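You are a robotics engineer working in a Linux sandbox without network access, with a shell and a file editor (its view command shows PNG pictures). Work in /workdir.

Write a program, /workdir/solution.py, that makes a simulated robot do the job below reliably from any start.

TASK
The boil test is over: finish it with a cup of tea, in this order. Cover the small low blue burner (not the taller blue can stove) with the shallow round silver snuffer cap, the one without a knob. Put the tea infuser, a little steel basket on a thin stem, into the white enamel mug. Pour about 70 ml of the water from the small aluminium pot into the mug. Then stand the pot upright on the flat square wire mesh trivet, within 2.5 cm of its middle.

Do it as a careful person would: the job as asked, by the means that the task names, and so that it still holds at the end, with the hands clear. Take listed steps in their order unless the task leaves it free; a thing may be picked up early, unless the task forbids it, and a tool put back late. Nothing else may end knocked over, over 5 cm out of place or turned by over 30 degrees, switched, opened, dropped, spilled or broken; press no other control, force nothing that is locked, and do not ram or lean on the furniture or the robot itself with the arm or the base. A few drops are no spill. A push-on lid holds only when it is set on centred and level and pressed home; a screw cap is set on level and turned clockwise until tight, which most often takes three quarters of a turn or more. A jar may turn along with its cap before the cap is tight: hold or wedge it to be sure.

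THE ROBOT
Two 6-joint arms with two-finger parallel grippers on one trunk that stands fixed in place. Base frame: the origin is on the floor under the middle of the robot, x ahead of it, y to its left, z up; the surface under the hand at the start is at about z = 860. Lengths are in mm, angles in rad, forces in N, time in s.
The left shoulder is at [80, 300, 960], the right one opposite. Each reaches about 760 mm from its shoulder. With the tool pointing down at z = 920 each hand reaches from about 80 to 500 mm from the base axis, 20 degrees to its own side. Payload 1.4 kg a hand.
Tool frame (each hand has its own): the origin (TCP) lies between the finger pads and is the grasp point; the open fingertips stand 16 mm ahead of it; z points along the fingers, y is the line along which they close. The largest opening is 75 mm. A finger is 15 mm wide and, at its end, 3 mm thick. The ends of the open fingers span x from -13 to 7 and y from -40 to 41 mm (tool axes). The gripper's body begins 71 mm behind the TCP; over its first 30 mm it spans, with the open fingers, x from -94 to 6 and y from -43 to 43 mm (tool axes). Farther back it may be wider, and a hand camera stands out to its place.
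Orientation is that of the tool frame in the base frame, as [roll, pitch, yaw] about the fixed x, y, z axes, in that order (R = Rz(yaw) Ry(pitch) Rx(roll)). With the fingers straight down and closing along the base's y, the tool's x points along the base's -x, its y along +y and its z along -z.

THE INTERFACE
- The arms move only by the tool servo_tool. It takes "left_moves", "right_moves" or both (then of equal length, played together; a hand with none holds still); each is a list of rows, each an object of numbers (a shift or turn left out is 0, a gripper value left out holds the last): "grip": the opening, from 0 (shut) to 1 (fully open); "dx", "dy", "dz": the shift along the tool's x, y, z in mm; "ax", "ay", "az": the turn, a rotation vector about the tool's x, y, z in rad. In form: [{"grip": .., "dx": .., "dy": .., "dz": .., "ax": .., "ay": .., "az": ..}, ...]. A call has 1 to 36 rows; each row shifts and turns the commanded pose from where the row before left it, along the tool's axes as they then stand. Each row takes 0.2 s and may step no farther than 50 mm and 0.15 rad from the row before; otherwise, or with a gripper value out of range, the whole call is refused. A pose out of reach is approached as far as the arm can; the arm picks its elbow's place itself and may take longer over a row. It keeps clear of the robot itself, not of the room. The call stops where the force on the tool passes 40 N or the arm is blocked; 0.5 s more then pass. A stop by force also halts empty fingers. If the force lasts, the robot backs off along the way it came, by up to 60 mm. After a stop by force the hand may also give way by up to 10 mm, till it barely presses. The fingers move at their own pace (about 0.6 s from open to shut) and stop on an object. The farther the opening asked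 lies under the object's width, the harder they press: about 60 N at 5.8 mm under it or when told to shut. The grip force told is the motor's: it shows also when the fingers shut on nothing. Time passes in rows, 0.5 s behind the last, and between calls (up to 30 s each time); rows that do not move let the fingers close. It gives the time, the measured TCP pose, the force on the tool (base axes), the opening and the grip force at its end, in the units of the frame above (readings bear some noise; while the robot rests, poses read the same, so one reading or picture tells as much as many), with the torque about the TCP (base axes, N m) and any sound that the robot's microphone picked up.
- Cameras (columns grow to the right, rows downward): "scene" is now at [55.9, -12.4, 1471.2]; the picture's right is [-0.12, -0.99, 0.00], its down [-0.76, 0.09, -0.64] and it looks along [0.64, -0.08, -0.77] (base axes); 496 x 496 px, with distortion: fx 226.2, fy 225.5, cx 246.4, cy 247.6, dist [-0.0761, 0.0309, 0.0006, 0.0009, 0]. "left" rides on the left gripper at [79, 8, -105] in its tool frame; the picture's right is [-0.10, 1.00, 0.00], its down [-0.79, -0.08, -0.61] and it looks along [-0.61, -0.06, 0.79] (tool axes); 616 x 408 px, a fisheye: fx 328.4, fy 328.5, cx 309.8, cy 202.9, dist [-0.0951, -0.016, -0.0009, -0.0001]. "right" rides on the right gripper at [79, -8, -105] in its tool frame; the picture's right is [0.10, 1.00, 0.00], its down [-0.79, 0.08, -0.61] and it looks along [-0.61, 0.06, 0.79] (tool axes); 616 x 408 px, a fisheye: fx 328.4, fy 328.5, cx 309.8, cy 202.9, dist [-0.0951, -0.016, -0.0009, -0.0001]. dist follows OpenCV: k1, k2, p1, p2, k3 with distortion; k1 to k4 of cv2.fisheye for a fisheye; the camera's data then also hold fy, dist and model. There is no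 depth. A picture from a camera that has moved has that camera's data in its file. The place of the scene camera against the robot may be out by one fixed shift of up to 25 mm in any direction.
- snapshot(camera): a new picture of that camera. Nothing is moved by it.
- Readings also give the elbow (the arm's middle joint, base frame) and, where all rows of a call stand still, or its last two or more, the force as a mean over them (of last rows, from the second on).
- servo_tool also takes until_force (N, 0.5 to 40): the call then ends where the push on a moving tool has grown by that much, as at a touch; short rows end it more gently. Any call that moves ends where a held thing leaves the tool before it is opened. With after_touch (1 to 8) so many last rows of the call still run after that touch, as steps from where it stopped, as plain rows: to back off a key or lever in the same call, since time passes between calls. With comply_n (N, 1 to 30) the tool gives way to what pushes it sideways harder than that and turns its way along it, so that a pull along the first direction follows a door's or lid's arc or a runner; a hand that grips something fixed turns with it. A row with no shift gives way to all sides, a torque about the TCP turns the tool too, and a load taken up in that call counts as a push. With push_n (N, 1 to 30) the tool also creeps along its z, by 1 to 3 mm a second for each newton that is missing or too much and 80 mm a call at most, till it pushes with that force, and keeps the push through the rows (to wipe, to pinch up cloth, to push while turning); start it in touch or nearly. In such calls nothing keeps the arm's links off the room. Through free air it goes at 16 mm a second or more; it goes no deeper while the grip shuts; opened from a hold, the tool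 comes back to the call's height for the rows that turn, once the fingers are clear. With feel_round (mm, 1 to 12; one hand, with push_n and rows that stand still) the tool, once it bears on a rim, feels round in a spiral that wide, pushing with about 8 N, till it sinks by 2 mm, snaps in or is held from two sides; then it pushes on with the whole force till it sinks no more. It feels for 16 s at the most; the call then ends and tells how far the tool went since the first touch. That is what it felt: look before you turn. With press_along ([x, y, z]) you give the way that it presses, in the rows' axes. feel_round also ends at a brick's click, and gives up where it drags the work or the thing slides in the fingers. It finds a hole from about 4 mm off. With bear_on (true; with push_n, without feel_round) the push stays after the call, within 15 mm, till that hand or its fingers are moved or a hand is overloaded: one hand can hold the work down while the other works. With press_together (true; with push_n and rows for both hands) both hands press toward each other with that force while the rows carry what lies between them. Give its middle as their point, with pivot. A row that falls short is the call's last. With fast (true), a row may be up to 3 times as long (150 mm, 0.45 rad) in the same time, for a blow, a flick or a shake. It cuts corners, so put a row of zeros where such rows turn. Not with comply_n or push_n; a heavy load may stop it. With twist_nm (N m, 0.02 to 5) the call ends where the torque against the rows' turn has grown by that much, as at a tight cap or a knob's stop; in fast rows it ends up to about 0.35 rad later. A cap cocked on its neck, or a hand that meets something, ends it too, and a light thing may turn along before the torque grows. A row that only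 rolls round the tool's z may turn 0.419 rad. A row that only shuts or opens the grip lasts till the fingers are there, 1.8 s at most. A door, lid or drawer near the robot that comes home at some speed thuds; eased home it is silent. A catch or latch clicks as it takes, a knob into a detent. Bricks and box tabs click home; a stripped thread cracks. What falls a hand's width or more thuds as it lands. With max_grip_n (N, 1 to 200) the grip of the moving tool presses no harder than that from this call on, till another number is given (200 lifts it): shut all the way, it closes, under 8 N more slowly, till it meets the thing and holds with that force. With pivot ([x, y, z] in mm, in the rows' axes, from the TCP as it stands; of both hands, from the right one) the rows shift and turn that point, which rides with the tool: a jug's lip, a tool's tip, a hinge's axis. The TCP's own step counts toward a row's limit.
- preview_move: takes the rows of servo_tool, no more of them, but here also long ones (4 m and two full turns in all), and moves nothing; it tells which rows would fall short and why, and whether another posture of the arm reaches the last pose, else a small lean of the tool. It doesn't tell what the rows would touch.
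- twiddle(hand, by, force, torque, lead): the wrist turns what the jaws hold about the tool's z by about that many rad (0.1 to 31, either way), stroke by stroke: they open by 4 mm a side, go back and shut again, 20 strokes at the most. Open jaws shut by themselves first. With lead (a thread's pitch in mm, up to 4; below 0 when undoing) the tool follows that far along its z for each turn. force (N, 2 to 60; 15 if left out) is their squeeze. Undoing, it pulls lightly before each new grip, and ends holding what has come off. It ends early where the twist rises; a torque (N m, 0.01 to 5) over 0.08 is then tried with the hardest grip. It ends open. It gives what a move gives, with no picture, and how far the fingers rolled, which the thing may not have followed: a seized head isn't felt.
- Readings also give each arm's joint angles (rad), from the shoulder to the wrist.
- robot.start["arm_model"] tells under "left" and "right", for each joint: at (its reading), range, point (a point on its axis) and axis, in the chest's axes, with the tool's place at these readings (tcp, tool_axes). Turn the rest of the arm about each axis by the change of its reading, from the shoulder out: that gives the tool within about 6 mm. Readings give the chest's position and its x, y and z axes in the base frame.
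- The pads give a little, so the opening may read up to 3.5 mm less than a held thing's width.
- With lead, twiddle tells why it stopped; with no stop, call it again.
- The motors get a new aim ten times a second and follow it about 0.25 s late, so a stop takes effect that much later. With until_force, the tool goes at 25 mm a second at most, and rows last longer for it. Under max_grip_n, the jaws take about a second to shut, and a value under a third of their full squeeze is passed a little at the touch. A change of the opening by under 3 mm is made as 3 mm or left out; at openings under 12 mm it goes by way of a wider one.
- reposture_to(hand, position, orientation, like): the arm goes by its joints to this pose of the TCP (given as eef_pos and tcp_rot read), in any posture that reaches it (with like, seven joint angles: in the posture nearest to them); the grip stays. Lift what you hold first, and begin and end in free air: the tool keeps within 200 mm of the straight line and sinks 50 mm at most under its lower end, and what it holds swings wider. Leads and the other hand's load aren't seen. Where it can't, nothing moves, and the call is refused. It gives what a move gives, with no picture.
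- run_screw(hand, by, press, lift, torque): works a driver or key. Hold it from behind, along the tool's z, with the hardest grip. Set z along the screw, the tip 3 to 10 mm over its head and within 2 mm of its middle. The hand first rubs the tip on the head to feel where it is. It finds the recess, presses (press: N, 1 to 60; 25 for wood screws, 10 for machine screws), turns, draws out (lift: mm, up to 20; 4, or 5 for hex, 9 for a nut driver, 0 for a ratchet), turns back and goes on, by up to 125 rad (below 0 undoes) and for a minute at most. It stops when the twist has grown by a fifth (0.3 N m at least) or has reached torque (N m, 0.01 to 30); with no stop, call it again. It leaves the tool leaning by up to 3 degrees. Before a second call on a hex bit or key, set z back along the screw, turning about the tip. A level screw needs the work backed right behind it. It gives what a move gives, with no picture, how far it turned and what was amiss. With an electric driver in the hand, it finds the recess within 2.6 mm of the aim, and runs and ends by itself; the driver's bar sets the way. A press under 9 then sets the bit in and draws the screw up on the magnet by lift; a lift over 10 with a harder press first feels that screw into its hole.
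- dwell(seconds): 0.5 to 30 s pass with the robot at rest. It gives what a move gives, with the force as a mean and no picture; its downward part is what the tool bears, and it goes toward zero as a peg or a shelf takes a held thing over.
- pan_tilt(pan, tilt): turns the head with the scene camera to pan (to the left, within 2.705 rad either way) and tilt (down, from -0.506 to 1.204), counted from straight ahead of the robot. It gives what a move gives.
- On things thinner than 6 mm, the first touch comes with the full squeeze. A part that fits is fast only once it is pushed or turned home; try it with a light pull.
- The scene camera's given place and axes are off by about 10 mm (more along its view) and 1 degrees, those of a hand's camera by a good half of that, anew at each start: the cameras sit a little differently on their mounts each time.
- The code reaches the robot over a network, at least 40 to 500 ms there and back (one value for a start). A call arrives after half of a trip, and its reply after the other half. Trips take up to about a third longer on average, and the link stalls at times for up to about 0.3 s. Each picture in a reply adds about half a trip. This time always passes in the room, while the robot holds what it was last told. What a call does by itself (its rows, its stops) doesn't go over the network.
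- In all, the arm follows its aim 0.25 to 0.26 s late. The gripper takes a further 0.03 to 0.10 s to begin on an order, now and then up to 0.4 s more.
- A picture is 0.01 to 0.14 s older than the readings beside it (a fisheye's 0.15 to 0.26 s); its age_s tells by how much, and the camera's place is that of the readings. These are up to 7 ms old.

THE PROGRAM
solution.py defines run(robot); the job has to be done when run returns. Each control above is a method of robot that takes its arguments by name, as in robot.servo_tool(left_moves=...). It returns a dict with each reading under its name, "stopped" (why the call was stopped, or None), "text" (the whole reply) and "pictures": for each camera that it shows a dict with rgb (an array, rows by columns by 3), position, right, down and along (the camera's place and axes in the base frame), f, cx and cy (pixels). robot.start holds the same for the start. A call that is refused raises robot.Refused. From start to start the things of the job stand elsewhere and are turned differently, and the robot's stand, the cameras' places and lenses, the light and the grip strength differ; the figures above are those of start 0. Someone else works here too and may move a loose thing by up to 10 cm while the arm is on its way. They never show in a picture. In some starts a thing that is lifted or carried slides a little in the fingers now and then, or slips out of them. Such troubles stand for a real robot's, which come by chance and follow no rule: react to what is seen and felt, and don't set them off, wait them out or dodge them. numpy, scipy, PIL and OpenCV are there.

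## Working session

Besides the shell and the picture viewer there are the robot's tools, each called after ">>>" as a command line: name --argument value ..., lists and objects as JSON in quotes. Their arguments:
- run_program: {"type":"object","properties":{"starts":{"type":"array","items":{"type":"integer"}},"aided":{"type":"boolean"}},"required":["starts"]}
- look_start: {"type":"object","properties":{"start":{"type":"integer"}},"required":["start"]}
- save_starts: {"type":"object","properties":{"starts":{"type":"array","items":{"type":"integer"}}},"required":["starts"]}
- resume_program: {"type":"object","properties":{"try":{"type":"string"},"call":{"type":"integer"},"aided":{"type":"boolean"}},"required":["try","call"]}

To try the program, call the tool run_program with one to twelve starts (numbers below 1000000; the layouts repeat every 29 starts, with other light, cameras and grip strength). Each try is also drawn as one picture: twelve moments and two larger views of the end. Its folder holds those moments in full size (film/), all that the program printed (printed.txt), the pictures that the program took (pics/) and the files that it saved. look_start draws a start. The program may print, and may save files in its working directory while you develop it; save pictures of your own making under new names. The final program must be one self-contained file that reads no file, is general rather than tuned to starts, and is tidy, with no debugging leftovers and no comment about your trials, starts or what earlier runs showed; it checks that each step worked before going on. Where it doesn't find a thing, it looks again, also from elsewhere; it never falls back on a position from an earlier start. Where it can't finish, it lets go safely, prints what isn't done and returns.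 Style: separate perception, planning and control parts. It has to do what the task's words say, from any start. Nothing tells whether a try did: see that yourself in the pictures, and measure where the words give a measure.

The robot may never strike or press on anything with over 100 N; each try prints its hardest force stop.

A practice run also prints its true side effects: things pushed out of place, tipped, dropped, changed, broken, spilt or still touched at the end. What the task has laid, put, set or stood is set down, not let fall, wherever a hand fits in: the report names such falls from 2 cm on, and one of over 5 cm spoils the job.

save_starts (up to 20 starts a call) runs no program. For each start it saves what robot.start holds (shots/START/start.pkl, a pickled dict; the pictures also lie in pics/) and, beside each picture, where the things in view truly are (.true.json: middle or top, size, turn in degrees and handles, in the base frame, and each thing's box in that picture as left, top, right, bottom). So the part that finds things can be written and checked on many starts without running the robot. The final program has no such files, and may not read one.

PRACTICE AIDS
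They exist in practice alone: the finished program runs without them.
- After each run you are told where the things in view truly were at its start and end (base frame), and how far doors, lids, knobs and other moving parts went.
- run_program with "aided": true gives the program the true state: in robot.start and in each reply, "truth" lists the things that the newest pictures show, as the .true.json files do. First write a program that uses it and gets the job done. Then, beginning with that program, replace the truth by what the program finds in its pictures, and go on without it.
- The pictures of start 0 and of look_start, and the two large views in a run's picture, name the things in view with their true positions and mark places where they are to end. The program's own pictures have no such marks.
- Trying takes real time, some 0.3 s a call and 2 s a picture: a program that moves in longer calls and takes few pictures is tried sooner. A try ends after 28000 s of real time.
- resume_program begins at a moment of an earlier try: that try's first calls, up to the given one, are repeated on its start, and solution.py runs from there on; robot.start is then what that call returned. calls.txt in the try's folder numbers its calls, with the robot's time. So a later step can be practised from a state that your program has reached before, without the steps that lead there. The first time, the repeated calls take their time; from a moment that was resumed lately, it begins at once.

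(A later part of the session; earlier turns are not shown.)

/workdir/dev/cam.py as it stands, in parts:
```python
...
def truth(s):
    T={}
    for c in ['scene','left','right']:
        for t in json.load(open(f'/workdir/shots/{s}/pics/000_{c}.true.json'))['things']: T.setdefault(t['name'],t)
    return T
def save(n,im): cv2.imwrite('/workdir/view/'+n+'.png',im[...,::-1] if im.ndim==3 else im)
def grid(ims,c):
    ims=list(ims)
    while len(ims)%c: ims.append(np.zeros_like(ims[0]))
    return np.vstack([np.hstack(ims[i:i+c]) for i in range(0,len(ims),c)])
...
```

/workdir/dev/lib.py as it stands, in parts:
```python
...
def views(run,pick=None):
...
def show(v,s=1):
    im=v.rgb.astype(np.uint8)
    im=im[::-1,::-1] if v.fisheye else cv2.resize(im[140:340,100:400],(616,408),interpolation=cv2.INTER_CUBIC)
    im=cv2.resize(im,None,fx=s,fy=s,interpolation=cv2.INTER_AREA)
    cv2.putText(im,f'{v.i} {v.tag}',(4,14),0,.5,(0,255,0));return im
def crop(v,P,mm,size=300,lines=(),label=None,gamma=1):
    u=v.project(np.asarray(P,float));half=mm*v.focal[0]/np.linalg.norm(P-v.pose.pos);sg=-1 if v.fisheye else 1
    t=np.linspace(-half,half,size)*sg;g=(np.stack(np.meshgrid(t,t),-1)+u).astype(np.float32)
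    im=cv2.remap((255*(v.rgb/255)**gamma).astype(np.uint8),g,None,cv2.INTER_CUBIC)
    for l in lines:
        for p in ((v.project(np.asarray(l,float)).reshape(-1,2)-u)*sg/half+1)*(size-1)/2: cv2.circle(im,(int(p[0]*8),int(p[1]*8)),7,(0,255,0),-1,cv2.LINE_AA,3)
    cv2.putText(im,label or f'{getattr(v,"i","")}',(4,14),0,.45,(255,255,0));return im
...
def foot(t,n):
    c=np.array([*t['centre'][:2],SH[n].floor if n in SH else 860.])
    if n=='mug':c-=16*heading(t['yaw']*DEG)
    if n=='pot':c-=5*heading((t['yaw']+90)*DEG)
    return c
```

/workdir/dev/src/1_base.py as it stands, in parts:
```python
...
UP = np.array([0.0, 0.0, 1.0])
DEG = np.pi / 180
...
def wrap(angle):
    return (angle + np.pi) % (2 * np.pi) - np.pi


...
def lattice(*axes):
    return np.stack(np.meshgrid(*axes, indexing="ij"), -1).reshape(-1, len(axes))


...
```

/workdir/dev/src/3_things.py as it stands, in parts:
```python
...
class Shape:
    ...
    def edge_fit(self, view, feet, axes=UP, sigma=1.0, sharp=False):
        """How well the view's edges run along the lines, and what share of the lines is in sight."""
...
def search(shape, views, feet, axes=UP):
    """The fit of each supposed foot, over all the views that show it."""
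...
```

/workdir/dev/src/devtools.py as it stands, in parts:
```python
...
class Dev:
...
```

```bash
cd /workdir/dev; cat src/6_arm.py src/devtools.py exp_setup.py lib.py cam.py t2.py; ls ../runs
```

```text
# ======================================================================================
# Control: one arm
# ======================================================================================

class Arm:
    """Moves one hand to true poses and takes its pictures."""

    BACKLASH = 0.12 * DEG

    def __init__(self, robot, model):
        self.robot, self.model, self.side, self.kin = robot, model, model.side, model.kin
        self.q, self.slack = self.kin.at, np.zeros(6)
        self.note(robot.start)
        self.command = self.read

    def note(self, reply):
        def reading(name):
            return np.array(reply[f"{self.side}_{name}"], float)

        self.read = Pose(reading("eef_pos"), Rotation.from_euler("xyz", reading("tcp_rot")).as_matrix())
        self.gap, self.force, self.stopped = float(reading("finger_gap")), reading("force"), reply["stopped"]
        q = self.kin.inverse(self.read)[0]
        self.q, self.slack = q, np.clip(self.slack + (q - self.q) / self.BACKLASH, -1, 1)
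        self.reply = reply  #DEV

    @property
    def pose(self):
        return self.read + self.model.error(self.q, self.read.pos, self.slack)

    def play(self, commands, grip=None, **options):
        """Sends a list of commanded poses; tells whether all were played."""
        for first in range(0, len(commands), 36):
            rows = []
            for command in commands[first:first + 36]:
                step = self.command.inverse() @ command
                rows.append(dict(zip(("dx", "dy", "dz", "ax", "ay", "az"), map(float, [*step.pos, *turn_vector(step.R)]))))
                self.command = command
            if grip is not None:
                rows[0]["grip"] = float(np.clip(grip / OPENING, 0, 1))
            self.note(self.robot.servo_tool(**{f"{self.side}_moves": rows}, **options))
            if self.stopped:
                print("  STOP", self.side, self.stopped, self.pose.pos.round(1))  #DEV
                self.command = self.read
                return False
        return True

    def follow(self, poses, speed=150.0, by_joints=False, **options):
        """Moves through true poses, in straight lines or by the joints; speed is in mm/s."""
        commands, last = [], self.command
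        for pose in poses:
            goal = self.model.as_read(pose, self.slack)
            way = goal - last
            rows = int(max(np.linalg.norm(way[:3]), 300 * np.linalg.norm(way[3:])) / (0.2 * speed)) + 1
            if by_joints:
                start, end = self.kin.inverse(last)[0], self.kin.inverse(goal)[0]
                commands += [self.kin.forward(q) for q in np.linspace(start, end, int(1.2 * rows) + 2)[1:-1]] + [goal]
            else:
                commands += [last + way * part for part in np.arange(1, rows + 1) / rows]
            last = goal
        return self.play(commands, **options)

    def settle(self, pose, within=1.2, tries=4):
        """Works off the joints' lag until the tool truly has this pose."""
        for _ in range(tries):
            off = pose - self.pose
            if np.linalg.norm(off[:3]) < within and np.linalg.norm(off[3:]) < within * 0.5 * DEG:
                return True
            q = self.kin.inverse(self.command + np.clip(off, -LAG_LIMIT, LAG_LIMIT))[0]
            self.play([self.command + np.clip(off, -LAG_LIMIT, LAG_LIMIT)])
        return np.linalg.norm((pose - self.pose)[:3]) < 2 * within

    def grip(self, gap, force=None):
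        self.play([self.command] * 2, grip=gap, **({"max_grip_n": force} if force else {}))

    def picture(self):
        return View(self.side, self.robot.snapshot(camera=self.side)["pictures"][self.side])

    def look(self):
        """A view with the fingers masked and the pose that the arm's model gives."""
        view = self.picture()
        view.pose = view.read = self.read @ self.model.mount
        view.hide(*(view.project(self.read.apply(shape)) for shape in [PALM_OUTLINE, *finger_outlines(self.gap)]))
        view.error_basis = self.kin.error_basis(self.q, self.slack, view.read.pos)
        self.model.bench.expect(view)
        DEV.view(view, self)  #DEV
        return view


LAG_LIMIT = np.array([8, 8, 8, 0.04, 0.04, 0.04])


import pickle, sys, time, os
np.set_printoptions(precision=2, suppress=True, linewidth=200)
class Dev:
    def __init__(s): s.views=[]; s.truth={}; s.tag=''; s.calls=0; s.t=0
    def wrap(s, robot):
        class W:
            def __getattr__(w, k):
                f=getattr(robot,k)
                if k in('start','Refused'): return f
                def call(**a):
                    r=f(**a); s.calls+=1; s.t=r.get('t',s.t)
                    for t in r.get('truth') or []: s.truth[t['name']]=t
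                    for l in r['text'].split('\n'):
                        if 'sound' in l.lower() or 'heard' in l.lower(): print('  SOUND',l)
                    return r
                return call
        for t in robot.start.get('truth') or []: s.truth[t['name']]=t
        return W()
    N=dict(cap='silver snuffer cap',burner='small blue burner',infuser='steel tea infuser',mug='enamel mug',pot='aluminium pot',trivet='square mesh trivet')
    def at(s,n):
        t=s.truth[s.N[n]]; return np.array([*t['centre'][:2],t['foot_top_z'][0]],float)
    def say(s,n):
        t=s.truth.get(s.N[n]); return t and f"{n} {t['centre']} yaw {t['yaw']} tilt {t['tilt']} z {t['foot_top_z']}"
    def view(s, v, arm=None):
        v.tag=s.tag; v.truth={k:s.truth.get(n) for k,n in s.N.items()}; v.call=s.calls; v.t=s.t
        v.clear0=v.clear>0
        if arm: v.gap=arm.gap; v.mount=arm.model.mount
        s.views.append(v)
    def dump(s):
        P=lambda p:(p.pos,p.R)
        out=[{k:(P(x) if isinstance(x,Pose) else x) for k,x in vars(v).items() if k in('camera','focal','centre','dist','fisheye','pose','read','error_basis','tag','truth','call','t','gap','mount')}|dict(rgb=cv2.imencode('.png',v.rgb.astype(np.uint8))[1],clear=np.packbits(v.clear0)) for v in s.views]
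        pickle.dump(out,open('views.pkl','wb'))
    def run(s, main, robot):
        out=sys.stdout
        with open('log.txt','w') as f:
            sys.stdout=f
            try: main(s.wrap(robot))
            except BaseException:
                import traceback; traceback.print_exc(file=f); print('CRASH',traceback.format_exc()[-600:],file=out)
            finally: sys.stdout=out; s.dump()
DEV=Dev()
def setup(robot):
    chest=np.array(robot.start['chest position'])
    bench=BenchMap(dict(scene=np.r_[[14.]*3,[.7*DEG]*3],left=Kinematics.ERROR_SPREADS,right=Kinematics.ERROR_SPREADS))
    arms=[Arm(robot,ArmModel(s,Kinematics(robot.start['arm_model'][s],chest),bench)) for s in('left','right')]
    for a,s in zip(arms,(1,-1)):
        a.s=s
        a.follow([a.model.easy_pose(a.pose.pos+h*UP) for h in (40,90,140)])
        a.follow([a.model.easy_pose(np.array([400,320*s,1030]))],by_joints=True)
        fit,a.model.mount=find_mount(a.picture(),a.read,a.gap);print(fit,a.model.mount.pos)
        a.park=a.model.easy_pose(np.array([300,430*s,1060]),.15)
        a.follow([a.park],by_joints=True)
    v=View('scene',robot.snapshot(camera='scene')['pictures']['scene']);DEV.view(v);bench.add(v)
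    for a in arms:
        for x,y,z,lean,swing,roll in [(400,170,1080,8,0,0),(440,20,1030,15,20,-20),(590,130,1080,30,-15,15),(480,250,1140,35,-20,0),(560,60,1020,35,10,10)]:
            a.follow([a.model.easy_pose(np.array([x,y*a.s,z]),lean*DEG,swing*DEG*a.s,roll*DEG*a.s)],by_joints=True)
            a.play([a.command])
            v=a.look();t=time.time();print(a.side,bench.locate(v),v.info,round(time.time()-t,1))
        a.follow([a.park],by_joints=True)
    for a in arms: print(bench.belief[a.side][0]/np.r_[[DEG]*19,1,1,1])
    return bench,*arms
def scene(robot,bench):
    v=View('scene',robot.snapshot(camera='scene')['pictures']['scene']);bench.expect(v);DEV.view(v);return v
def run(robot): DEV.run(main,robot)
import glob,os,sys,json,pickle,time
os.environ['OMP_NUM_THREADS']='1';os.environ['OPENBLAS_NUM_THREADS']='1'
for _f in ['/workdir/dev/src/1_base.py','/workdir/dev/src/devtools.py']+sorted(glob.glob('/workdir/dev/src/[2-9]*.py')):
    exec(compile(open(_f).read(),_f,'exec'))
from cam import save,grid,start,truth
def views(run,pick=None):
    out=[]
    for i,d in enumerate(pickle.load(open(sorted(glob.glob(f'/workdir/runs/{run}'))[0]+'/views.pkl','rb'))):
        if pick and not pick(i,d): continue
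        v=View.__new__(View);v.__dict__.update(d);v.i=i
        v.rgb=cv2.imdecode(d['rgb'],1).astype(np.float32);v.clear=np.unpackbits(d['clear']).reshape(v.rgb.shape[:2]).astype(np.float32)
        for k in('pose','read','mount'):
            if k in d:setattr(v,k,Pose(*d[k]))
        out.append(v)
    return out
def show(v,s=1):
    im=v.rgb.astype(np.uint8)
    im=im[::-1,::-1] if v.fisheye else cv2.resize(im[140:340,100:400],(616,408),interpolation=cv2.INTER_CUBIC)
    im=cv2.resize(im,None,fx=s,fy=s,interpolation=cv2.INTER_AREA)
    cv2.putText(im,f'{v.i} {v.tag}',(4,14),0,.5,(0,255,0));return im
def crop(v,P,mm,size=300,lines=(),label=None,gamma=1):
    u=v.project(np.asarray(P,float));half=mm*v.focal[0]/np.linalg.norm(P-v.pose.pos);sg=-1 if v.fisheye else 1
    t=np.linspace(-half,half,size)*sg;g=(np.stack(np.meshgrid(t,t),-1)+u).astype(np.float32)
    im=cv2.remap((255*(v.rgb/255)**gamma).astype(np.uint8),g,None,cv2.INTER_CUBIC)
    for l in lines:
        for p in ((v.project(np.asarray(l,float)).reshape(-1,2)-u)*sg/half+1)*(size-1)/2: cv2.circle(im,(int(p[0]*8),int(p[1]*8)),7,(0,255,0),-1,cv2.LINE_AA,3)
    cv2.putText(im,label or f'{getattr(v,"i","")}',(4,14),0,.45,(255,255,0));return im
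SH=dict(cap=CAP,burner=BURNER,pot=POT,mug=MUG,infuser=INFUSER)
def foot(t,n):
    c=np.array([*t['centre'][:2],SH[n].floor if n in SH else 860.])
    if n=='mug':c-=16*heading(t['yaw']*DEG)
    if n=='pot':c-=5*heading((t['yaw']+90)*DEG)
    return c
import numpy as np, cv2, pickle, json
def proj(p,P):
    P=np.asarray(P,float)
    d=P-np.asarray(p['position'])
    x=d@np.asarray(p['right']);y=d@np.asarray(p['down']);z=d@np.asarray(p['along'])
    k=p.get('dist',[0]*5); fy=p.get('fy',p['f'])
    if p.get('model')=='fisheye':
        r=np.hypot(x,y)+1e-9; th=np.arctan2(r,z); t2=th*th
        td=th*(1+t2*(k[0]+t2*(k[1]+t2*(k[2]+t2*k[3]))))
        a=x/r*td;b=y/r*td
    else:
        x=x/z;y=y/z;r2=x*x+y*y
        g=1+r2*(k[0]+r2*(k[1]+r2*k[4]))
        a=x*g+2*k[2]*x*y+k[3]*(r2+2*x*x); b=y*g+k[2]*(r2+2*y*y)+2*k[3]*x*y
    return np.stack([p['cx']+p['f']*a,p['cy']+fy*b],-1)
def ortho(p,z=860,xr=(300,900),yr=(-450,450),res=1.0):
    xs=np.arange(xr[1],xr[0],-res);ys=np.arange(yr[1],yr[0],-res)
    X,Y=np.meshgrid(xs,ys,indexing='ij')
    uv=proj(p,np.stack([X,Y,np.full_like(X,z)],-1)).astype(np.float32)
    return cv2.remap(p['rgb'],uv[...,0],uv[...,1],cv2.INTER_CUBIC)
def start(s): return pickle.load(open(f'/workdir/shots/{s}/start.pkl','rb'))
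def truth(s):
    T={}
    for c in ['scene','left','right']:
        for t in json.load(open(f'/workdir/shots/{s}/pics/000_{c}.true.json'))['things']: T.setdefault(t['name'],t)
    return T
def save(n,im): cv2.imwrite('/workdir/view/'+n+'.png',im[...,::-1] if im.ndim==3 else im)
def grid(ims,c):
    ims=list(ims)
    while len(ims)%c: ims.append(np.zeros_like(ims[0]))
    return np.vstack([np.hstack(ims[i:i+c]) for i in range(0,len(ims),c)])
def pic(run,name):
    import glob
    d=glob.glob(f'/workdir/runs/{run}*')[0]
    p=json.load(open(f'{d}/pics/{name}.json'))
    p={k:(np.array(v) if isinstance(v,list) else v) for k,v in p.items()}
    p['rgb']=cv2.imread(f'{d}/pics/{name}.png')[...,::-1].copy()
    return p
def crop(p,P,half,size=450,flip=True):
    u=proj(p,P); im=cv2.getRectSubPix(p['rgb'],(2*half,2*half),(float(np.clip(u[0],0,615)),float(np.clip(u[1],0,407))))
    im=cv2.resize(im,(size,size),interpolation=cv2.INTER_CUBIC)
    return im[::-1,::-1] if flip else im
def runlog(run):
    import glob
    return pickle.load(open(glob.glob(f'/workdir/runs/{run}')[0]+'/log.pkl','rb'))
from lib import *
V=views('007*');T=truth(4);ims=[];A=[];B=[]
for n,S in SH.items():
    c=foot(T[Dev.N[n]],n);g=c+lattice(np.arange(-15,16,2.),np.arange(-15,16,2.),[0])
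    s=search(S,V[1:],g);p=g[s.argmax()]
    W=[v for v in V[1:] if S.edge_fit(v,p[None])[1]>.95 and np.linalg.norm(v.pose.pos-p)<330]
    p,_=climb(lambda f:sum(S.edge_fit(v,f,sharp=True)[0] for v in W),p,[1,1,1])
    print(n,c,p,s.max(),len(W));A.append(c[0]+1j*c[1]);B.append(p[0]+1j*p[1])
    for l in S.lines:
        d=lattice(np.arange(-2,2.1,.2),[0],np.arange(-3,3.1,.3) if l[0,1]!=l[1,1] else [0])
        sc=[sum(replace(S,lines=[l+x]).edge_fit(v,p[None],sharp=True)[0][0] for v in W) for x in d];print('   ',l[0,[0,2]],d[np.argmax(sc)][[0,2]],round(max(sc)/len(W),2))
    for v in [v for v in W if v.tag==n][-3:]: ims.append(crop(v,p+UP*S.height/2,max(S.radius*1.4,S.height*.8 if n!='infuser' else 60),300,[S.place(l,v,p[None],UP) for l in S.lines],gamma=.8))
A=np.array(A);B=np.array(B);k=np.polyfit(A,B,1);print(abs(k[0]),np.angle(k[0])/DEG,abs(np.polyval(k,A)-B))
save('a',grid(ims,6))
003_start0
004_start1
004_start11
004_start3
005_start11
006_start0
007_start4
```

View /workdir/start0/pics/000_scene.png

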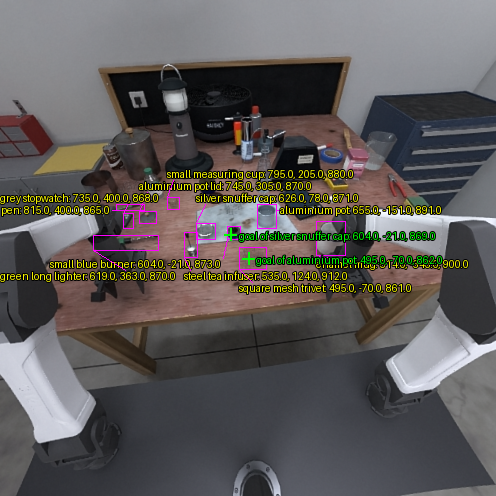

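```bash
cd /workdir; cat solution.py | sed -n '/^def main/,$p'; ls runs/006_start0 runs/006_start0/film; cat runs/006_start0/log.txt | head -80; python3 -c "
import json;print(json.dumps(json.load(open('shots/0/pics/000_scene.true.json')))[:3500])"
```

```text
def main(robot):
    bench,L,R=setup(robot)
    for n,a,hs in (('infuser',L,[(-20,135,0),(-45,120,30),(-45,95,45)]),('cap',L,[(-70,140,0),(-40,70,0),(-35,45,45)]),('burner',R,[(-70,130,0),(-40,60,0),(-35,45,50)]),('pot',R,[(-70,230,0),(-40,150,0),(-60,90,0),(-70,60,58)]),('mug',R,[(50,200,0),(10,130,0),(-60,110,45)]),('trivet',R,[(-10,90,0)])):
        DEV.tag=n;c=DEV.at(n);out=heading(a.model.outward(c))
        a.follow([a.model.easy_pose(c-out*70+170*UP)],by_joints=True)
        for d,h,l in hs:
            a.follow([a.model.easy_pose(c+out*d+h*UP,l*DEG)],by_joints=True);a.play([a.command]);v=a.look();print(n,bench.locate(v),v.info)
        a.follow([a.model.easy_pose(c-out*70+170*UP)],by_joints=True)
        if n=='cap':a.follow([a.park],by_joints=True)
runs/006_start0:
calls.txt
film
film.png
log.txt
pics
printed.txt
solution.py
state.pkl
views.pkl

runs/006_start0/film:
00_0s.png
01_11s.png
02_24s.png
03_34s.png
04_55s.png
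05_65s.png
06_83s.png
07_99s.png
08_119s.png
09_134s.png
10_161s.png
11_176s.png
0.9501438 [  79.02    5.4  -103.93]
0.98193485 [  79.94   -6.05 -107.78]
left True (np.int64(505), 674, array([ 15.5, -10. ,   7.7,   0.3,   2.3,   5. ]), 33) 1.0
left True (np.int64(713), 1032, array([-2.6, -0.2, -0.2,  0.3,  0. ,  0. ]), 3) 1.2
left True (np.int64(630), 1137, array([-1.6, -4.1, -2. , -0.5,  0.2, -0.2]), 7) 1.3
left True (np.int64(1360), 2075, array([-0.1,  0.4, -0.9, -0.2,  0.1,  0.2]), 1) 1.6
left True (np.int64(1153), 1879, array([-2.2,  0.9, -1.3,  0. , -0.1, -0. ]), 7) 1.7
right True (np.int64(1101), 2194, array([ -5. , -10.4,   3.9,  -0.1,   1.7,   1.6]), 3) 2.6
right True (np.int64(1465), 2388, array([-1.7,  1.6, -2.7, -0.4,  0.5,  0. ]), 3) 2.0
right True (np.int64(905), 1772, array([ 0.4,  2.3, -2.5,  0.3,  0. ,  0.3]), 3) 1.9
right True (np.int64(1228), 2480, array([ 0.7, -1.1,  0.1, -0. ,  0.1,  0.1]), 1) 1.6
right True (np.int64(981), 1850, array([ 0.1,  0.3, -0.2,  0.1, -0.1,  0. ]), 0) 1.5
[-0.74  0.49 -0.72  3.03  0.9   3.76  0.04 -0.02  0.31 -0.07 -0.1  -0.02  0.   -0.02  0.02 -0.02 -0.16 -0.3  -0.28  0.11  0.44  0.98]
[-0.09 -0.35 -0.17  1.73 -1.19 -1.56  0.06  0.03  0.01  0.04 -0.07 -0.02 -0.02 -0.02  0.01 -0.02  0.08 -0.2  -0.03 -0.04 -0.47  0.45]
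926 cam [447.49 312.58 895.72] [562.54 261.64 930.99] [ 1.4 -0.7  3.2]
923 cam [446.   312.77 892.49] [561.44 262.31 927.18] [ 0.3 -0.3  2.7]
920 cam [446.72 312.65 889.55] [562.   261.83 924.24] [-0.7  0.8  2. ]
917 cam [445.82 312.64 886.73] [561.08 261.78 921.43] [ 0.3 -0.2  2. ]
914 cam [446.03 312.56 884.39] [561.42 261.98 919.08] [-0.1  0.2  2.1]
911 cam [445.72 312.51 881.45] [560.94 261.57 916.16] [0.1 0.9 1.7]
908 cam [445.31 312.58 878.32] [560.62 261.85 913.02] [ 0.6 -0.1  3. ]
905 cam [445.77 312.47 875.9 ] [560.97 261.47 910.6 ] [-0.3 -0.6  2.2]
902 cam [446.53 312.5  874.16] [561.65 261.52 909.14] [-1.9 -0.8  4.2]
899 cam [446.46 312.64 874.04] [561.67 261.87 909.03] [-0.5  0.   6.6]
896 cam [446.6  312.47 873.57] [561.71 261.64 908.81] [-1.5  0.6  9.5]
True
True (np.int64(810), 1696, array([-0.1,  1.2,  0.4,  0. , -0. , -0.1]), 1)
True (np.int64(870), 1701, array([ 0.6,  0.3,  0.4, -0. , -0.1, -0.2]), 1)
66 pre [ 621.49 -147.05  943.72] cmd-read [0.3  1.9  8.43] F [6.4 2.3 0.8] gap 75.1 0.1
True (np.int64(221), 461, array([ 2.1,  0.3, -0.5,  0.1,  0.2, -0. ]), 4)
70 at [ 653.67 -150.02  910.14] cmd-read [ 1.45 -1.27 -5.38] F [-7.7 -2.5 -2. ] gap 75.1 0.2
pot [655.0, -151.0, 891.0] yaw -160.0 tilt 0 z [862.0, 920.0]
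72 shut [ 654.05 -150.02  910.67] cmd-read [ 0.95 -1.07 -6.08] F [-7.4 -2.2  0.1] gap 61.4 60.1
pot [654.0, -156.0, 891.0] yaw -161.0 tilt 0 z [862.0, 920.0]
74 lift [ 571.91 -180.64  997.4 ] cmd-read [ 1.07 -0.03 12.59] F [10.3  3.7  1.1] gap 61.4 59.8
pot [570.0, -186.0, 975.0] yaw -161.0 tilt 2 z [944.0, 1006.0] [ 571.23 -186.69  977.76]
True (np.int64(695), 1240, array([ 0.4,  0.3, -0.9,  0.2, -0.2, -0.1]), 2)
81 0 [ 485.25 -289.34  997.61] cmd-read [ 4.16 -0.25 10.89] F [ 4.8  2.1 -0.7] gap 61.4 60.1
    True pot [484.0, -295.0, 975.0] yaw -160.0 tilt 1 z [945.0, 1005.0] [ 484.98 -295.28  977.93] 0.8723086838527887
85 20 [ 487.75 -289.41 1002.42] cmd-read [4.01 2.98 5.39] F [-4.   1.4 -3.5] gap 61.4 60.0
    True pot [483.0, -290.0, 981.0] yaw -160.0 tilt 20 z [939.0, 1024.0] [ 484.21 -289.31  982.16] 20.015969651863188
89 30 [ 487.84 -290.73 1002.71] cmd-read [2.58 3.23 4.6 ] F [-8.   4.5 -5.1] gap 61.4 60.3
    True pot [482.0, -287.0, 983.0] yaw -159.0 tilt 30 z [936.0, 1031.0] [ 482.55 -287.47  983.11] 30.306906595607618
93 35 [ 486.88 -291.22 1000.32] cmd-read [4.27 3.08 4.78] F [-4.9  1.1 -3.4] gap 61.4 59.6
    True pot [480.0, -287.0, 982.0] yaw -159.0 tilt 35 z [932.0, 1031.0] [ 480.82 -286.59  981.23] 34.9698138809123
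97 40 [ 488.99 -291.98  999.83] cmd-read [1.82 2.13 3.48] F [ 4.1 -1.5  0.7] gap 61.4 60.1
    True pot [482.0, -287.0, 982.0] yaw -158.0 tilt 40 z [931.0, 1033.0] [ 482.14 -285.93  981.41] 39.964051487324745
101 45 [ 490.56 -294.14  997.34] cmd-read [0.93 2.71 2.77] F [2.7 0.3 0. ] gap 61.4 59.8
    True pot [483.0, -287.0, 981.0] yaw -158.0 tilt 45 z [929.0, 1033.0] [ 482.94 -286.75  979.73] 44.88048075243103
105 50 [ 489.5  -294.93  995.37] cmd-read [2.31 2.08 4.6 ] F [-3.5  1.1 -3. ] gap 61.4 59.5
    True pot [481.0, -287.0, 981.0] yaw -157.0 tilt 50 z [928.0, 1033.0] [ 481.03 -286.16  978.81] 50.29949891860865
109 55 [ 490.18 -296.87  995.19] cmd-read [3.33 1.58 2.92] F [-4.3  3.2 -3.8] gap 61.4 59.5
    True pot [482.0, -288.0, 982.0] yaw -156.0 tilt 55 z [929.0, 1035.0] [ 481.12 -286.84  979.69] 55.22655263135679
113 60 [ 493.08 -299.02  994.58] cmd-read [0.72 1.69 1.55] F [ 5.4 -1.6  1.7] gap 61.4 59.7
    True pot [485.0, -290.0, 982.0] yaw -156.0 tilt 59 z [929.0, 1035.0] [ 483.44 -288.    980.15] 59.66560199783691
{'name': 'enamel mug', 'centre': [514.0, -343.0, 900.0], 'size': [118.0, 86.0, 80.0], 'yaw': -36.0, 'tilt': 0, 'foot_top_z': [860.0, 940.0], 'handles': [[560.0, -376.0, 911.0]]} {'name': 'aluminium pot', 'centre': [482.0, -297.0, 970.0], 'size': [68.0, 78.0, 59.0], 'yaw': -161.0, 'tilt': 2, 'foot_top_z': [939.0, 1001.0]}
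127 8 [488.93 -66.19 920.57] cmd-read [ 2.69  1.53 -0.96] F [-1.8 -1.6  0.7] gap 61.4 59.1
128 4 [489.03 -66.42 917.34] cmd-read [ 2.62  1.46 -2.06] F [ 0.  -0.5  1. ] gap 61.4 58.9
129 0 [489.25 -66.36 913.99] cmd-read [ 2.44  1.4  -2.73] F [-1.6 -1.3  1.6] gap 61.4 58.5
130 -3 [490.6  -65.66 914.13] cmd-read [ 1.14  0.66 -5.9 ] F [0.  0.4 1.6] gap 61.4 58.9
131 -6 [492.28 -65.13 913.86] cmd-read [-0.68  0.47 -8.68] F [-6.3 -3.5  2.1] gap 61.4 58.7
pot [497.0, -75.0, 891.0] yaw -127.0 tilt 1 z [861.0, 922.0] [491.71 -65.01 911.17]
True (np.int64(1350), 1812, array([-0.4,  0.4,  0.4, -0.2, -0.1,  0.1]), 1)
True (np.int64(625), 1700, array([ 0.7,  0.6,  1.2,  0. , -0.2, -0. ]), 2)
{"time_s": 0.0, "things": [{"name": "silver snuffer cap", "centre": [626.0, 78.0, 871.0], "size": [65.0, 64.0, 19.0], "yaw": 127.0, "tilt": 0, "foot_top_z": [862.0, 881.0], "box": [196, 223, 215, 239]}, {"name": "small blue burner", "centre": [604.0, -21.0, 873.0], "size": [49.0, 49.0, 22.0], "yaw": -23.0, "tilt": 0, "foot_top_z": [862.0, 884.0], "box": [227, 226, 240, 239]}, {"name": "steel tea infuser", "centre": [535.0, 124.0, 912.0], "size": [29.0, 29.0, 105.0], "yaw": 135.0, "tilt": 0, "foot_top_z": [860.0, 965.0], "box": [184, 232, 197, 257]}, {"name": "enamel mug", "centre": [514.0, -343.0, 900.0], "size": [118.0, 86.0, 80.0], "yaw": -36.0, "tilt": 0, "foot_top_z": [860.0, 940.0], "handles": [[560.0, -376.0, 911.0]], "box": [316, 221, 345, 255]}, {"name": "aluminium pot", "centre": [655.0, -151.0, 891.0], "size": [68.0, 78.0, 59.0], "yaw": -160.0, "tilt": 0, "foot_top_z": [862.0, 920.0], "box": [257, 204, 276, 228]}, {"name": "mesh trivet top", "top": [495.0, -70.0, 862.0], "size": [76.0, 76.0], "yaw": -90.0}, {"name": "lighter trigger", "centre": [617.0, 390.0, 881.0], "handles": [[617.0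, 390.0, 884.0]], "moves": "slides", "axis": [0.0, 0.0, -1.0], "now": -0.0, "shut_open": [0.0, 3.0]}, {"name": "green long lighter", "centre": [619.0, 363.0, 870.0], "size": [225.0, 30.0, 20.0], "yaw": -86.0, "tilt": 0, "foot_top_z": [860.0, 880.0], "box": [93, 235, 158, 250]}, {"name": "square mesh trivet", "centre": [495.0, -70.0, 861.0], "size": [80.0, 80.0, 2.0], "yaw": -90.0, "tilt": 0, "foot_top_z": [860.0, 862.0], "box": [239, 247, 266, 269]}, {"name": "aluminium pot lid", "centre": [745.0, 305.0, 870.0], "size": [67.0, 67.0, 21.0], "yaw": -90.0, "tilt": 0, "foot_top_z": [860.0, 881.0], "box": [139, 211, 156, 223]}, {"name": "grey stopwatch", "centre": [735.0, 400.0, 868.0], "size": [58.0, 70.0, 17.0], "yaw": -102.0, "tilt": 0, "foot_top_z": [860.0, 877.0], "box": [123, 213, 133, 228]}, {"name": "scale power button", "centre": [669.0, -282.0, 876.0], "handles": [[669.0, -282.0, 879.0]], "moves": "slides", "axis": [0.0, 0.0, -1.0], "now": -0.0, "shut_open": [0.0, 2.0]}, {"name": "scale tare button", "centre": [693.0, -365.0, 876.0], "handles": [[693.0, -365.0, 879.0]], "moves": "slides", "axis": [0.0, 0.0, -1.0], "now": -0.0, "shut_open": [0.0, 2.0]}, {"name": "small measuring cup", "centre": [795.0, 205.0, 880.0], "size": [41.0, 41.0, 40.0], "yaw": -70.0, "tilt": 0, "foot_top_z": [860.0, 900.0], "box": [167, 197, 179, 209]}, {"name": "notebook", "centre": [735.0, 535.0, 866.0], "size": [110.0, 150.0, 13.0], "yaw": -86.0, "tilt": 0, "foot_top_z": [860.0, 873.0]}, {"name": "pen", "centre": [815.0, 400.0, 865.0], "size": [142.0, 12.0, 10.0], "yaw": -82.0, "tilt": 0, "foot_top_z": [860.0, 870.0], "box": [116, 204, 144, 210]}]}
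```

```bash
cd /workdir/dev; sed -n '/^def main/,$p' ../runs/006_start0/solution.py; cat > t3.py <<'E'
from lib import *
V=views('006*')
print([(v.i,v.tag,v.camera) for v in V])
save('a',grid([show(V[i],.66) for i in (1,2,3,6,7,8,11,12,42,43)]+[show(V[i],.66) for i in (32,38)],4))
E
python3 t3.py
```

```text
def main(robot):
    bench,L,R=setup(robot)
    def st(a,m): print(DEV.calls,m,a.pose.pos,'cmd-read',(a.command-a.read)[:3],'F',a.force,'gap',a.gap,a.reply[a.side+'_grip_force'])
    DEV.tag='camtouch'
    p=L.model.easy_pose(np.array([560,260,960]),68*DEG,-.3)
    L.follow([p.shifted(80*UP)],by_joints=True);L.follow([p])
    for z in range(926,895,-3):
        L.follow([p.shifted((z-960)*UP)]);print(z,'cam',(L.pose@L.model.mount).pos,L.pose.pos,L.force)
    L.follow([p.shifted(80*UP)])
    cap,bur,pot,mug=[DEV.at(n) for n in('cap','burner','pot','mug')]
    DEV.tag='pot'
    ax=tool_axes(R.model.outward(pot)-.35,46*DEG)
    g=Pose(pot+[0,0,46],ax);g=g.shifted(-3*ax[:,2]);print(R.model.reaches(g))
    for d,l in((130,20),(60,30)):
        q=R.model.easy_pose(g.pos+[-50,0,d+20],l*DEG);R.follow([q],by_joints=True);R.play([R.command]);v=R.look();print(bench.locate(v),v.info)
    pre=g.shifted(-45*ax[:,2]);R.follow([pre]);R.settle(pre);st(R,'pre');v=R.look();print(bench.locate(v),v.info)
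    R.follow([g],60);R.settle(g);st(R,'at');R.look();print(DEV.say('pot'))
    R.grip(0);st(R,'shut');R.look();print(DEV.say('pot'))
    held=R.pose.inverse()@Pose(DEV.at('pot')*[1,1,0]+[0,0,861.5],np.eye(3))
    R.follow([g.shifted([-5,0,20]),g.shifted([-80,-30,100])],60);st(R,'lift');R.look();print(DEV.say('pot'),(R.pose@held).apply([0,0,29.5]))
    pickle.dump(dict(belief=bench.belief,mount={a.side:(a.model.mount.pos,a.model.mount.R) for a in(L,R)},cmd={a.side:(a.command.pos,a.command.R) for a in(L,R)},held=(held.pos,held.R),model=robot.start['arm_model']),open('state.pkl','wb'))
    DEV.tag='pour'
    yaw=R.model.outward(mug); beta=-55*DEG
    way=heading(yaw+beta); R0=turn(UP*(yaw-bearing(ax[:,2])))
    def at(tilt,h):
        Rp=turn(np.cross(UP,way)*tilt)@R0
        lip=mug-way*22+UP*(80+h)
        return Pose(lip-Rp@R0.T@(way*33+UP*58.5),Rp)@held.inverse()
    o=L.model.easy_pose(np.array([390,-130,1080]),45*DEG,.15);L.follow([o],by_joints=True);L.play([L.command]);v=L.look();print(bench.locate(v),v.info)
    R.follow([at(0,70)],80)
    for tilt in (0,20,30,35,40,45,50,55,60):
        p=at(tilt*DEG,np.interp(tilt,[0,30,45,60],[70,52,36,26]));R.follow([p],40);R.settle(p,2,1);st(R,tilt);R.look();L.look();print('   ',R.model.reaches(p),DEV.say('pot'),(R.pose@held).apply([0,0,29.5]),np.arccos((R.pose@held).R[2,2])/DEG)
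    scene(robot,bench)
    R.follow([at(45*DEG,40),at(20*DEG,65),at(0,70)],80);R.look();L.look();print(DEV.truth['enamel mug'],DEV.truth['aluminium pot'])
    L.follow([L.park],by_joints=True)
    tri=DEV.at('trivet');DEV.tag='set'
    p=Pose(tri+[0,0,2],turn(UP*(R.model.outward(tri)-bearing(ax[:,2]))))@held.inverse()
    R.follow([p.shifted(90*UP),p.shifted(20*UP)],80);R.settle(p.shifted(20*UP));R.look()
    for h in (8,4,0,-3,-6): R.follow([p.shifted(h*UP)],30);st(R,h)
    R.look();print(DEV.say('pot'),p.pos);R.grip(75);R.follow([p.shifted(-50*p.R[:,2])],60);R.look()
    DEV.tag='after'
    for P in (tri+[-20,-10,130],mug+[-20,0,150]):
        R.follow([R.model.easy_pose(P)],by_joints=True);R.play([R.command]);v=R.look();print(bench.locate(v),v.info)
[(0, '', 'scene'), (1, '', 'left'), (2, '', 'left'), (3, '', 'left'), (4, '', 'left'), (5, '', 'left'), (6, '', 'right'), (7, '', 'right'), (8, '', 'right'), (9, '', 'right'), (10, '', 'right'), (11, 'pot', 'right'), (12, 'pot', 'right'), (13, 'pot', 'right'), (14, 'pot', 'right'), (15, 'pot', 'right'), (16, 'pot', 'right'), (17, 'pour', 'left'), (18, 'pour', 'right'), (19, 'pour', 'left'), (20, 'pour', 'right'), (21, 'pour', 'left'), (22, 'pour', 'right'), (23, 'pour', 'left'), (24, 'pour', 'right'), (25, 'pour', 'left'), (26, 'pour', 'right'), (27, 'pour', 'left'), (28, 'pour', 'right'), (29, 'pour', 'left'), (30, 'pour', 'right'), (31, 'pour', 'left'), (32, 'pour', 'right'), (33, 'pour', 'left'), (34, 'pour', 'right'), (35, 'pour', 'left'), (36, 'pour', 'scene'), (37, 'pour', 'right'), (38, 'pour', 'left'), (39, 'set', 'right'), (40, 'set', 'right'), (41, 'set', 'right'), (42, 'after', 'right'), (43, 'after', 'right')]
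```

View /workdir/view/a.png

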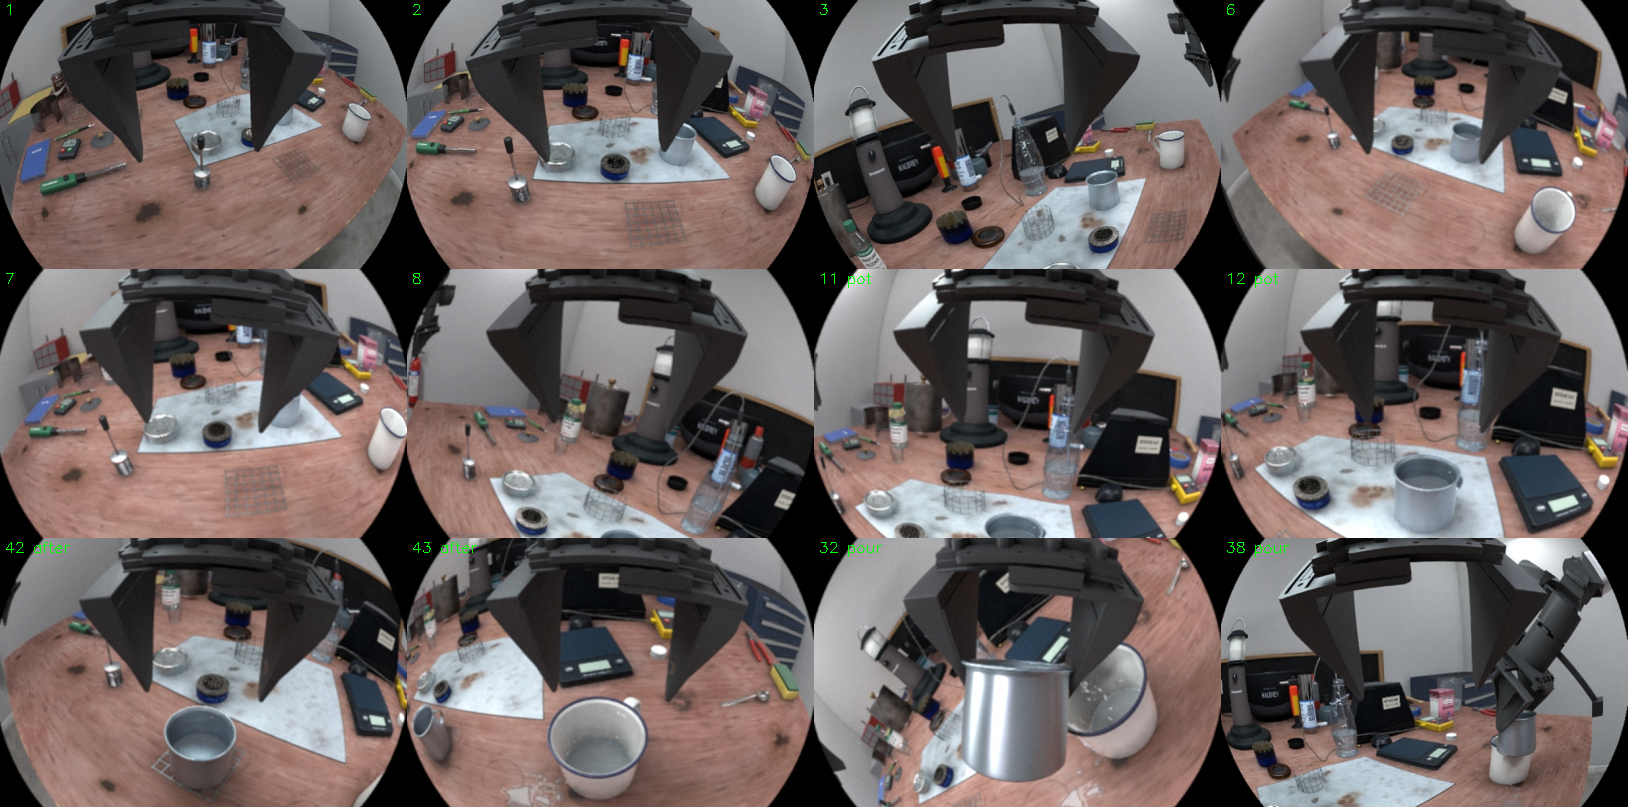

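```bash
cd /workdir/dev; cat > t3.py <<'E'
from lib import *
V=views('006*')
ims=[cv2.resize(show(V[i])[130:408,190:560],None,fx=1.1,fy=1.1) for i in (24,26,28,30)]
h,w=ims[0].shape[:2]
ims+=[cv2.resize(crop(V[i],np.array([490,-310,940.]),90,400),(w,w))[:h] for i in (27,29,31,35)]
save('a',grid(ims,4))
E
python3 t3.py
```

```text
(no output)
```

View /workdir/view/a.png

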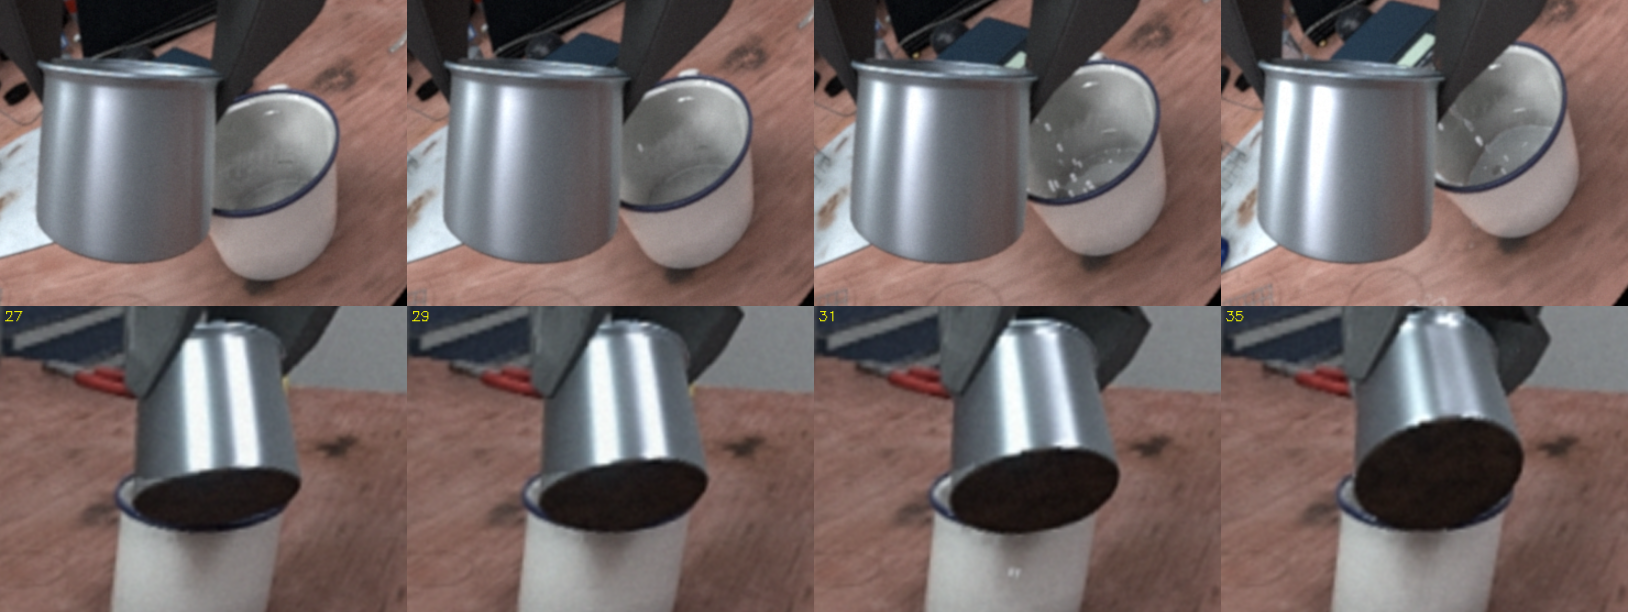

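```bash
cd /workdir/dev; cat > t3.py <<'E'
from lib import *
for s in range(29):
    T=truth(s);print(s,*[f"{n[:3]} {foot(T[Dev.N[n]],n)[:2].astype(int).tolist()}" for n in Dev.N],'ph',int(wrap((T[Dev.N['pot']]['yaw']+90)*DEG)/DEG),'mh',int(T[Dev.N['mug']]['yaw']))
V=views('007*');ims=[];T=truth(4)
p=foot(T[Dev.N['pot']],'pot');g=p+lattice(np.arange(-15,16,2.),np.arange(-15,16,2.),[0]);p=g[search(POT,V[1:],g).argmax()]
ims+=[crop(v,p+UP*30,55,320) for v in V if POT.edge_fit(v,p[None])[1]>.9 and v.i>10][-5:]
V=views('006*');T=truth(0)
p=foot(T[Dev.N['pot']],'pot');g=p+lattice(np.arange(-15,16,2.),np.arange(-15,16,2.),[0]);p=g[search(POT,V[1:13],g).argmax()]
ims+=[crop(V[i],p+UP*30,55,320) for i in (6,12,13)]+[crop(V[42],np.array([497,-70,892.]),55,320),crop(V[43],np.array([501,-330,900.]),65,320)]
save('a',grid(ims,5))
E
python3 t3.py
```

```text
0 cap [626, 78] bur [604, -21] inf [535, 124] mug [501, -333] pot [653, -146] tri [495, -70] ph -70 mh -36
1 cap [622, 147] bur [626, 8] inf [540, 152] mug [563, -257] pot [761, -47] tri [495, 30] ph -176 mh 116
2 cap [693, 229] bur [656, 140] inf [499, 216] mug [528, -179] pot [659, -11] tri [495, 80] ph 6 mh 161
3 cap [668, 132] bur [600, -40] inf [423, 55] mug [434, -191] pot [715, -97] tri [495, -20] ph -121 mh -41
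4 cap [626, 174] bur [628, 45] inf [382, 184] mug [444, -144] pot [718, -60] tri [495, 30] ph 72 mh -108
5 cap [625, 105] bur [646, 13] inf [358, 122] mug [398, -275] pot [670, -96] tri [495, -20] ph 139 mh -166
6 cap [648, 71] bur [629, -50] inf [418, 114] mug [386, -278] pot [617, -145] tri [495, -70] ph -51 mh 71
7 cap [655, 129] bur [599, -30] inf [364, 151] mug [491, -185] pot [707, -102] tri [495, -20] ph -140 mh 95
8 cap [644, 91] bur [610, -7] inf [493, 218] mug [437, -227] pot [758, -97] tri [495, -20] ph 109 mh -154
9 cap [638, 127] bur [631, 14] inf [496, 120] mug [389, -212] pot [763, -80] tri [495, -20] ph -91 mh -70
10 cap [625, 161] bur [647, 68] inf [558, 241] mug [510, -220] pot [619, -23] tri [495, 30] ph 167 mh 172
11 cap [683, 219] bur [700, 145] inf [426, 180] mug [555, -39] pot [735, 54] tri [545, 130] ph -111 mh 75
12 cap [718, 174] bur [677, 38] inf [605, 0] mug [513, -239] pot [682, -67] tri [545, 30] ph 179 mh -170
13 cap [627, 94] bur [650, -5] inf [467, 88] mug [539, -295] pot [649, -107] tri [495, -20] ph -170 mh 95
14 cap [605, 100] bur [606, -8] inf [482, 40] mug [374, -206] pot [678, -88] tri [495, -20] ph 2 mh 31
15 cap [611, 130] bur [608, 26] inf [439, 204] mug [433, -182] pot [679, -89] tri [495, -20] ph -33 mh -1
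16 cap [649, 166] bur [615, 61] inf [549, 176] mug [381, -203] pot [708, -56] tri [495, 30] ph 145 mh -156
17 cap [632, 180] bur [619, 71] inf [484, 238] mug [451, -179] pot [731, 6] tri [495, 80] ph 163 mh 162
18 cap [722, 185] bur [673, 79] inf [602, 106] mug [544, -242] pot [665, -28] tri [545, 30] ph -35 mh -11
19 cap [624, 100] bur [621, -18] inf [514, 172] mug [448, -298] pot [718, -110] tri [495, -20] ph -9 mh 117
20 cap [710, 168] bur [696, 71] inf [473, 160] mug [564, -197] pot [697, -42] tri [545, 30] ph -91 mh -154
21 cap [608, 112] bur [647, 26] inf [441, 216] mug [476, -269] pot [713, -107] tri [495, -20] ph 90 mh 77
22 cap [654, 182] bur [642, 92] inf [481, 157] mug [417, -92] pot [667, -58] tri [495, 30] ph 67 mh 78
23 cap [607, 115] bur [650, -5] inf [418, 184] mug [462, -249] pot [652, -103] tri [495, -20] ph 137 mh 56
24 cap [699, 121] bur [654, 29] inf [533, 168] mug [448, -106] pot [634, -88] tri [495, -20] ph -118 mh 0
25 cap [680, 168] bur [687, 82] inf [485, 232] mug [542, -262] pot [698, -58] tri [545, 30] ph -178 mh -4
26 cap [723, 130] bur [632, 7] inf [379, 132] mug [495, -261] pot [650, -96] tri [495, -20] ph 2 mh 172
27 cap [617, 129] bur [650, 45] inf [375, 66] mug [396, -209] pot [663, -48] tri [495, 30] ph -48 mh 178
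28 cap [632, 8] bur [610, -105] inf [446, 8] mug [460, -264] pot [729, -145] tri [495, -70] ph -117 mh -80
```

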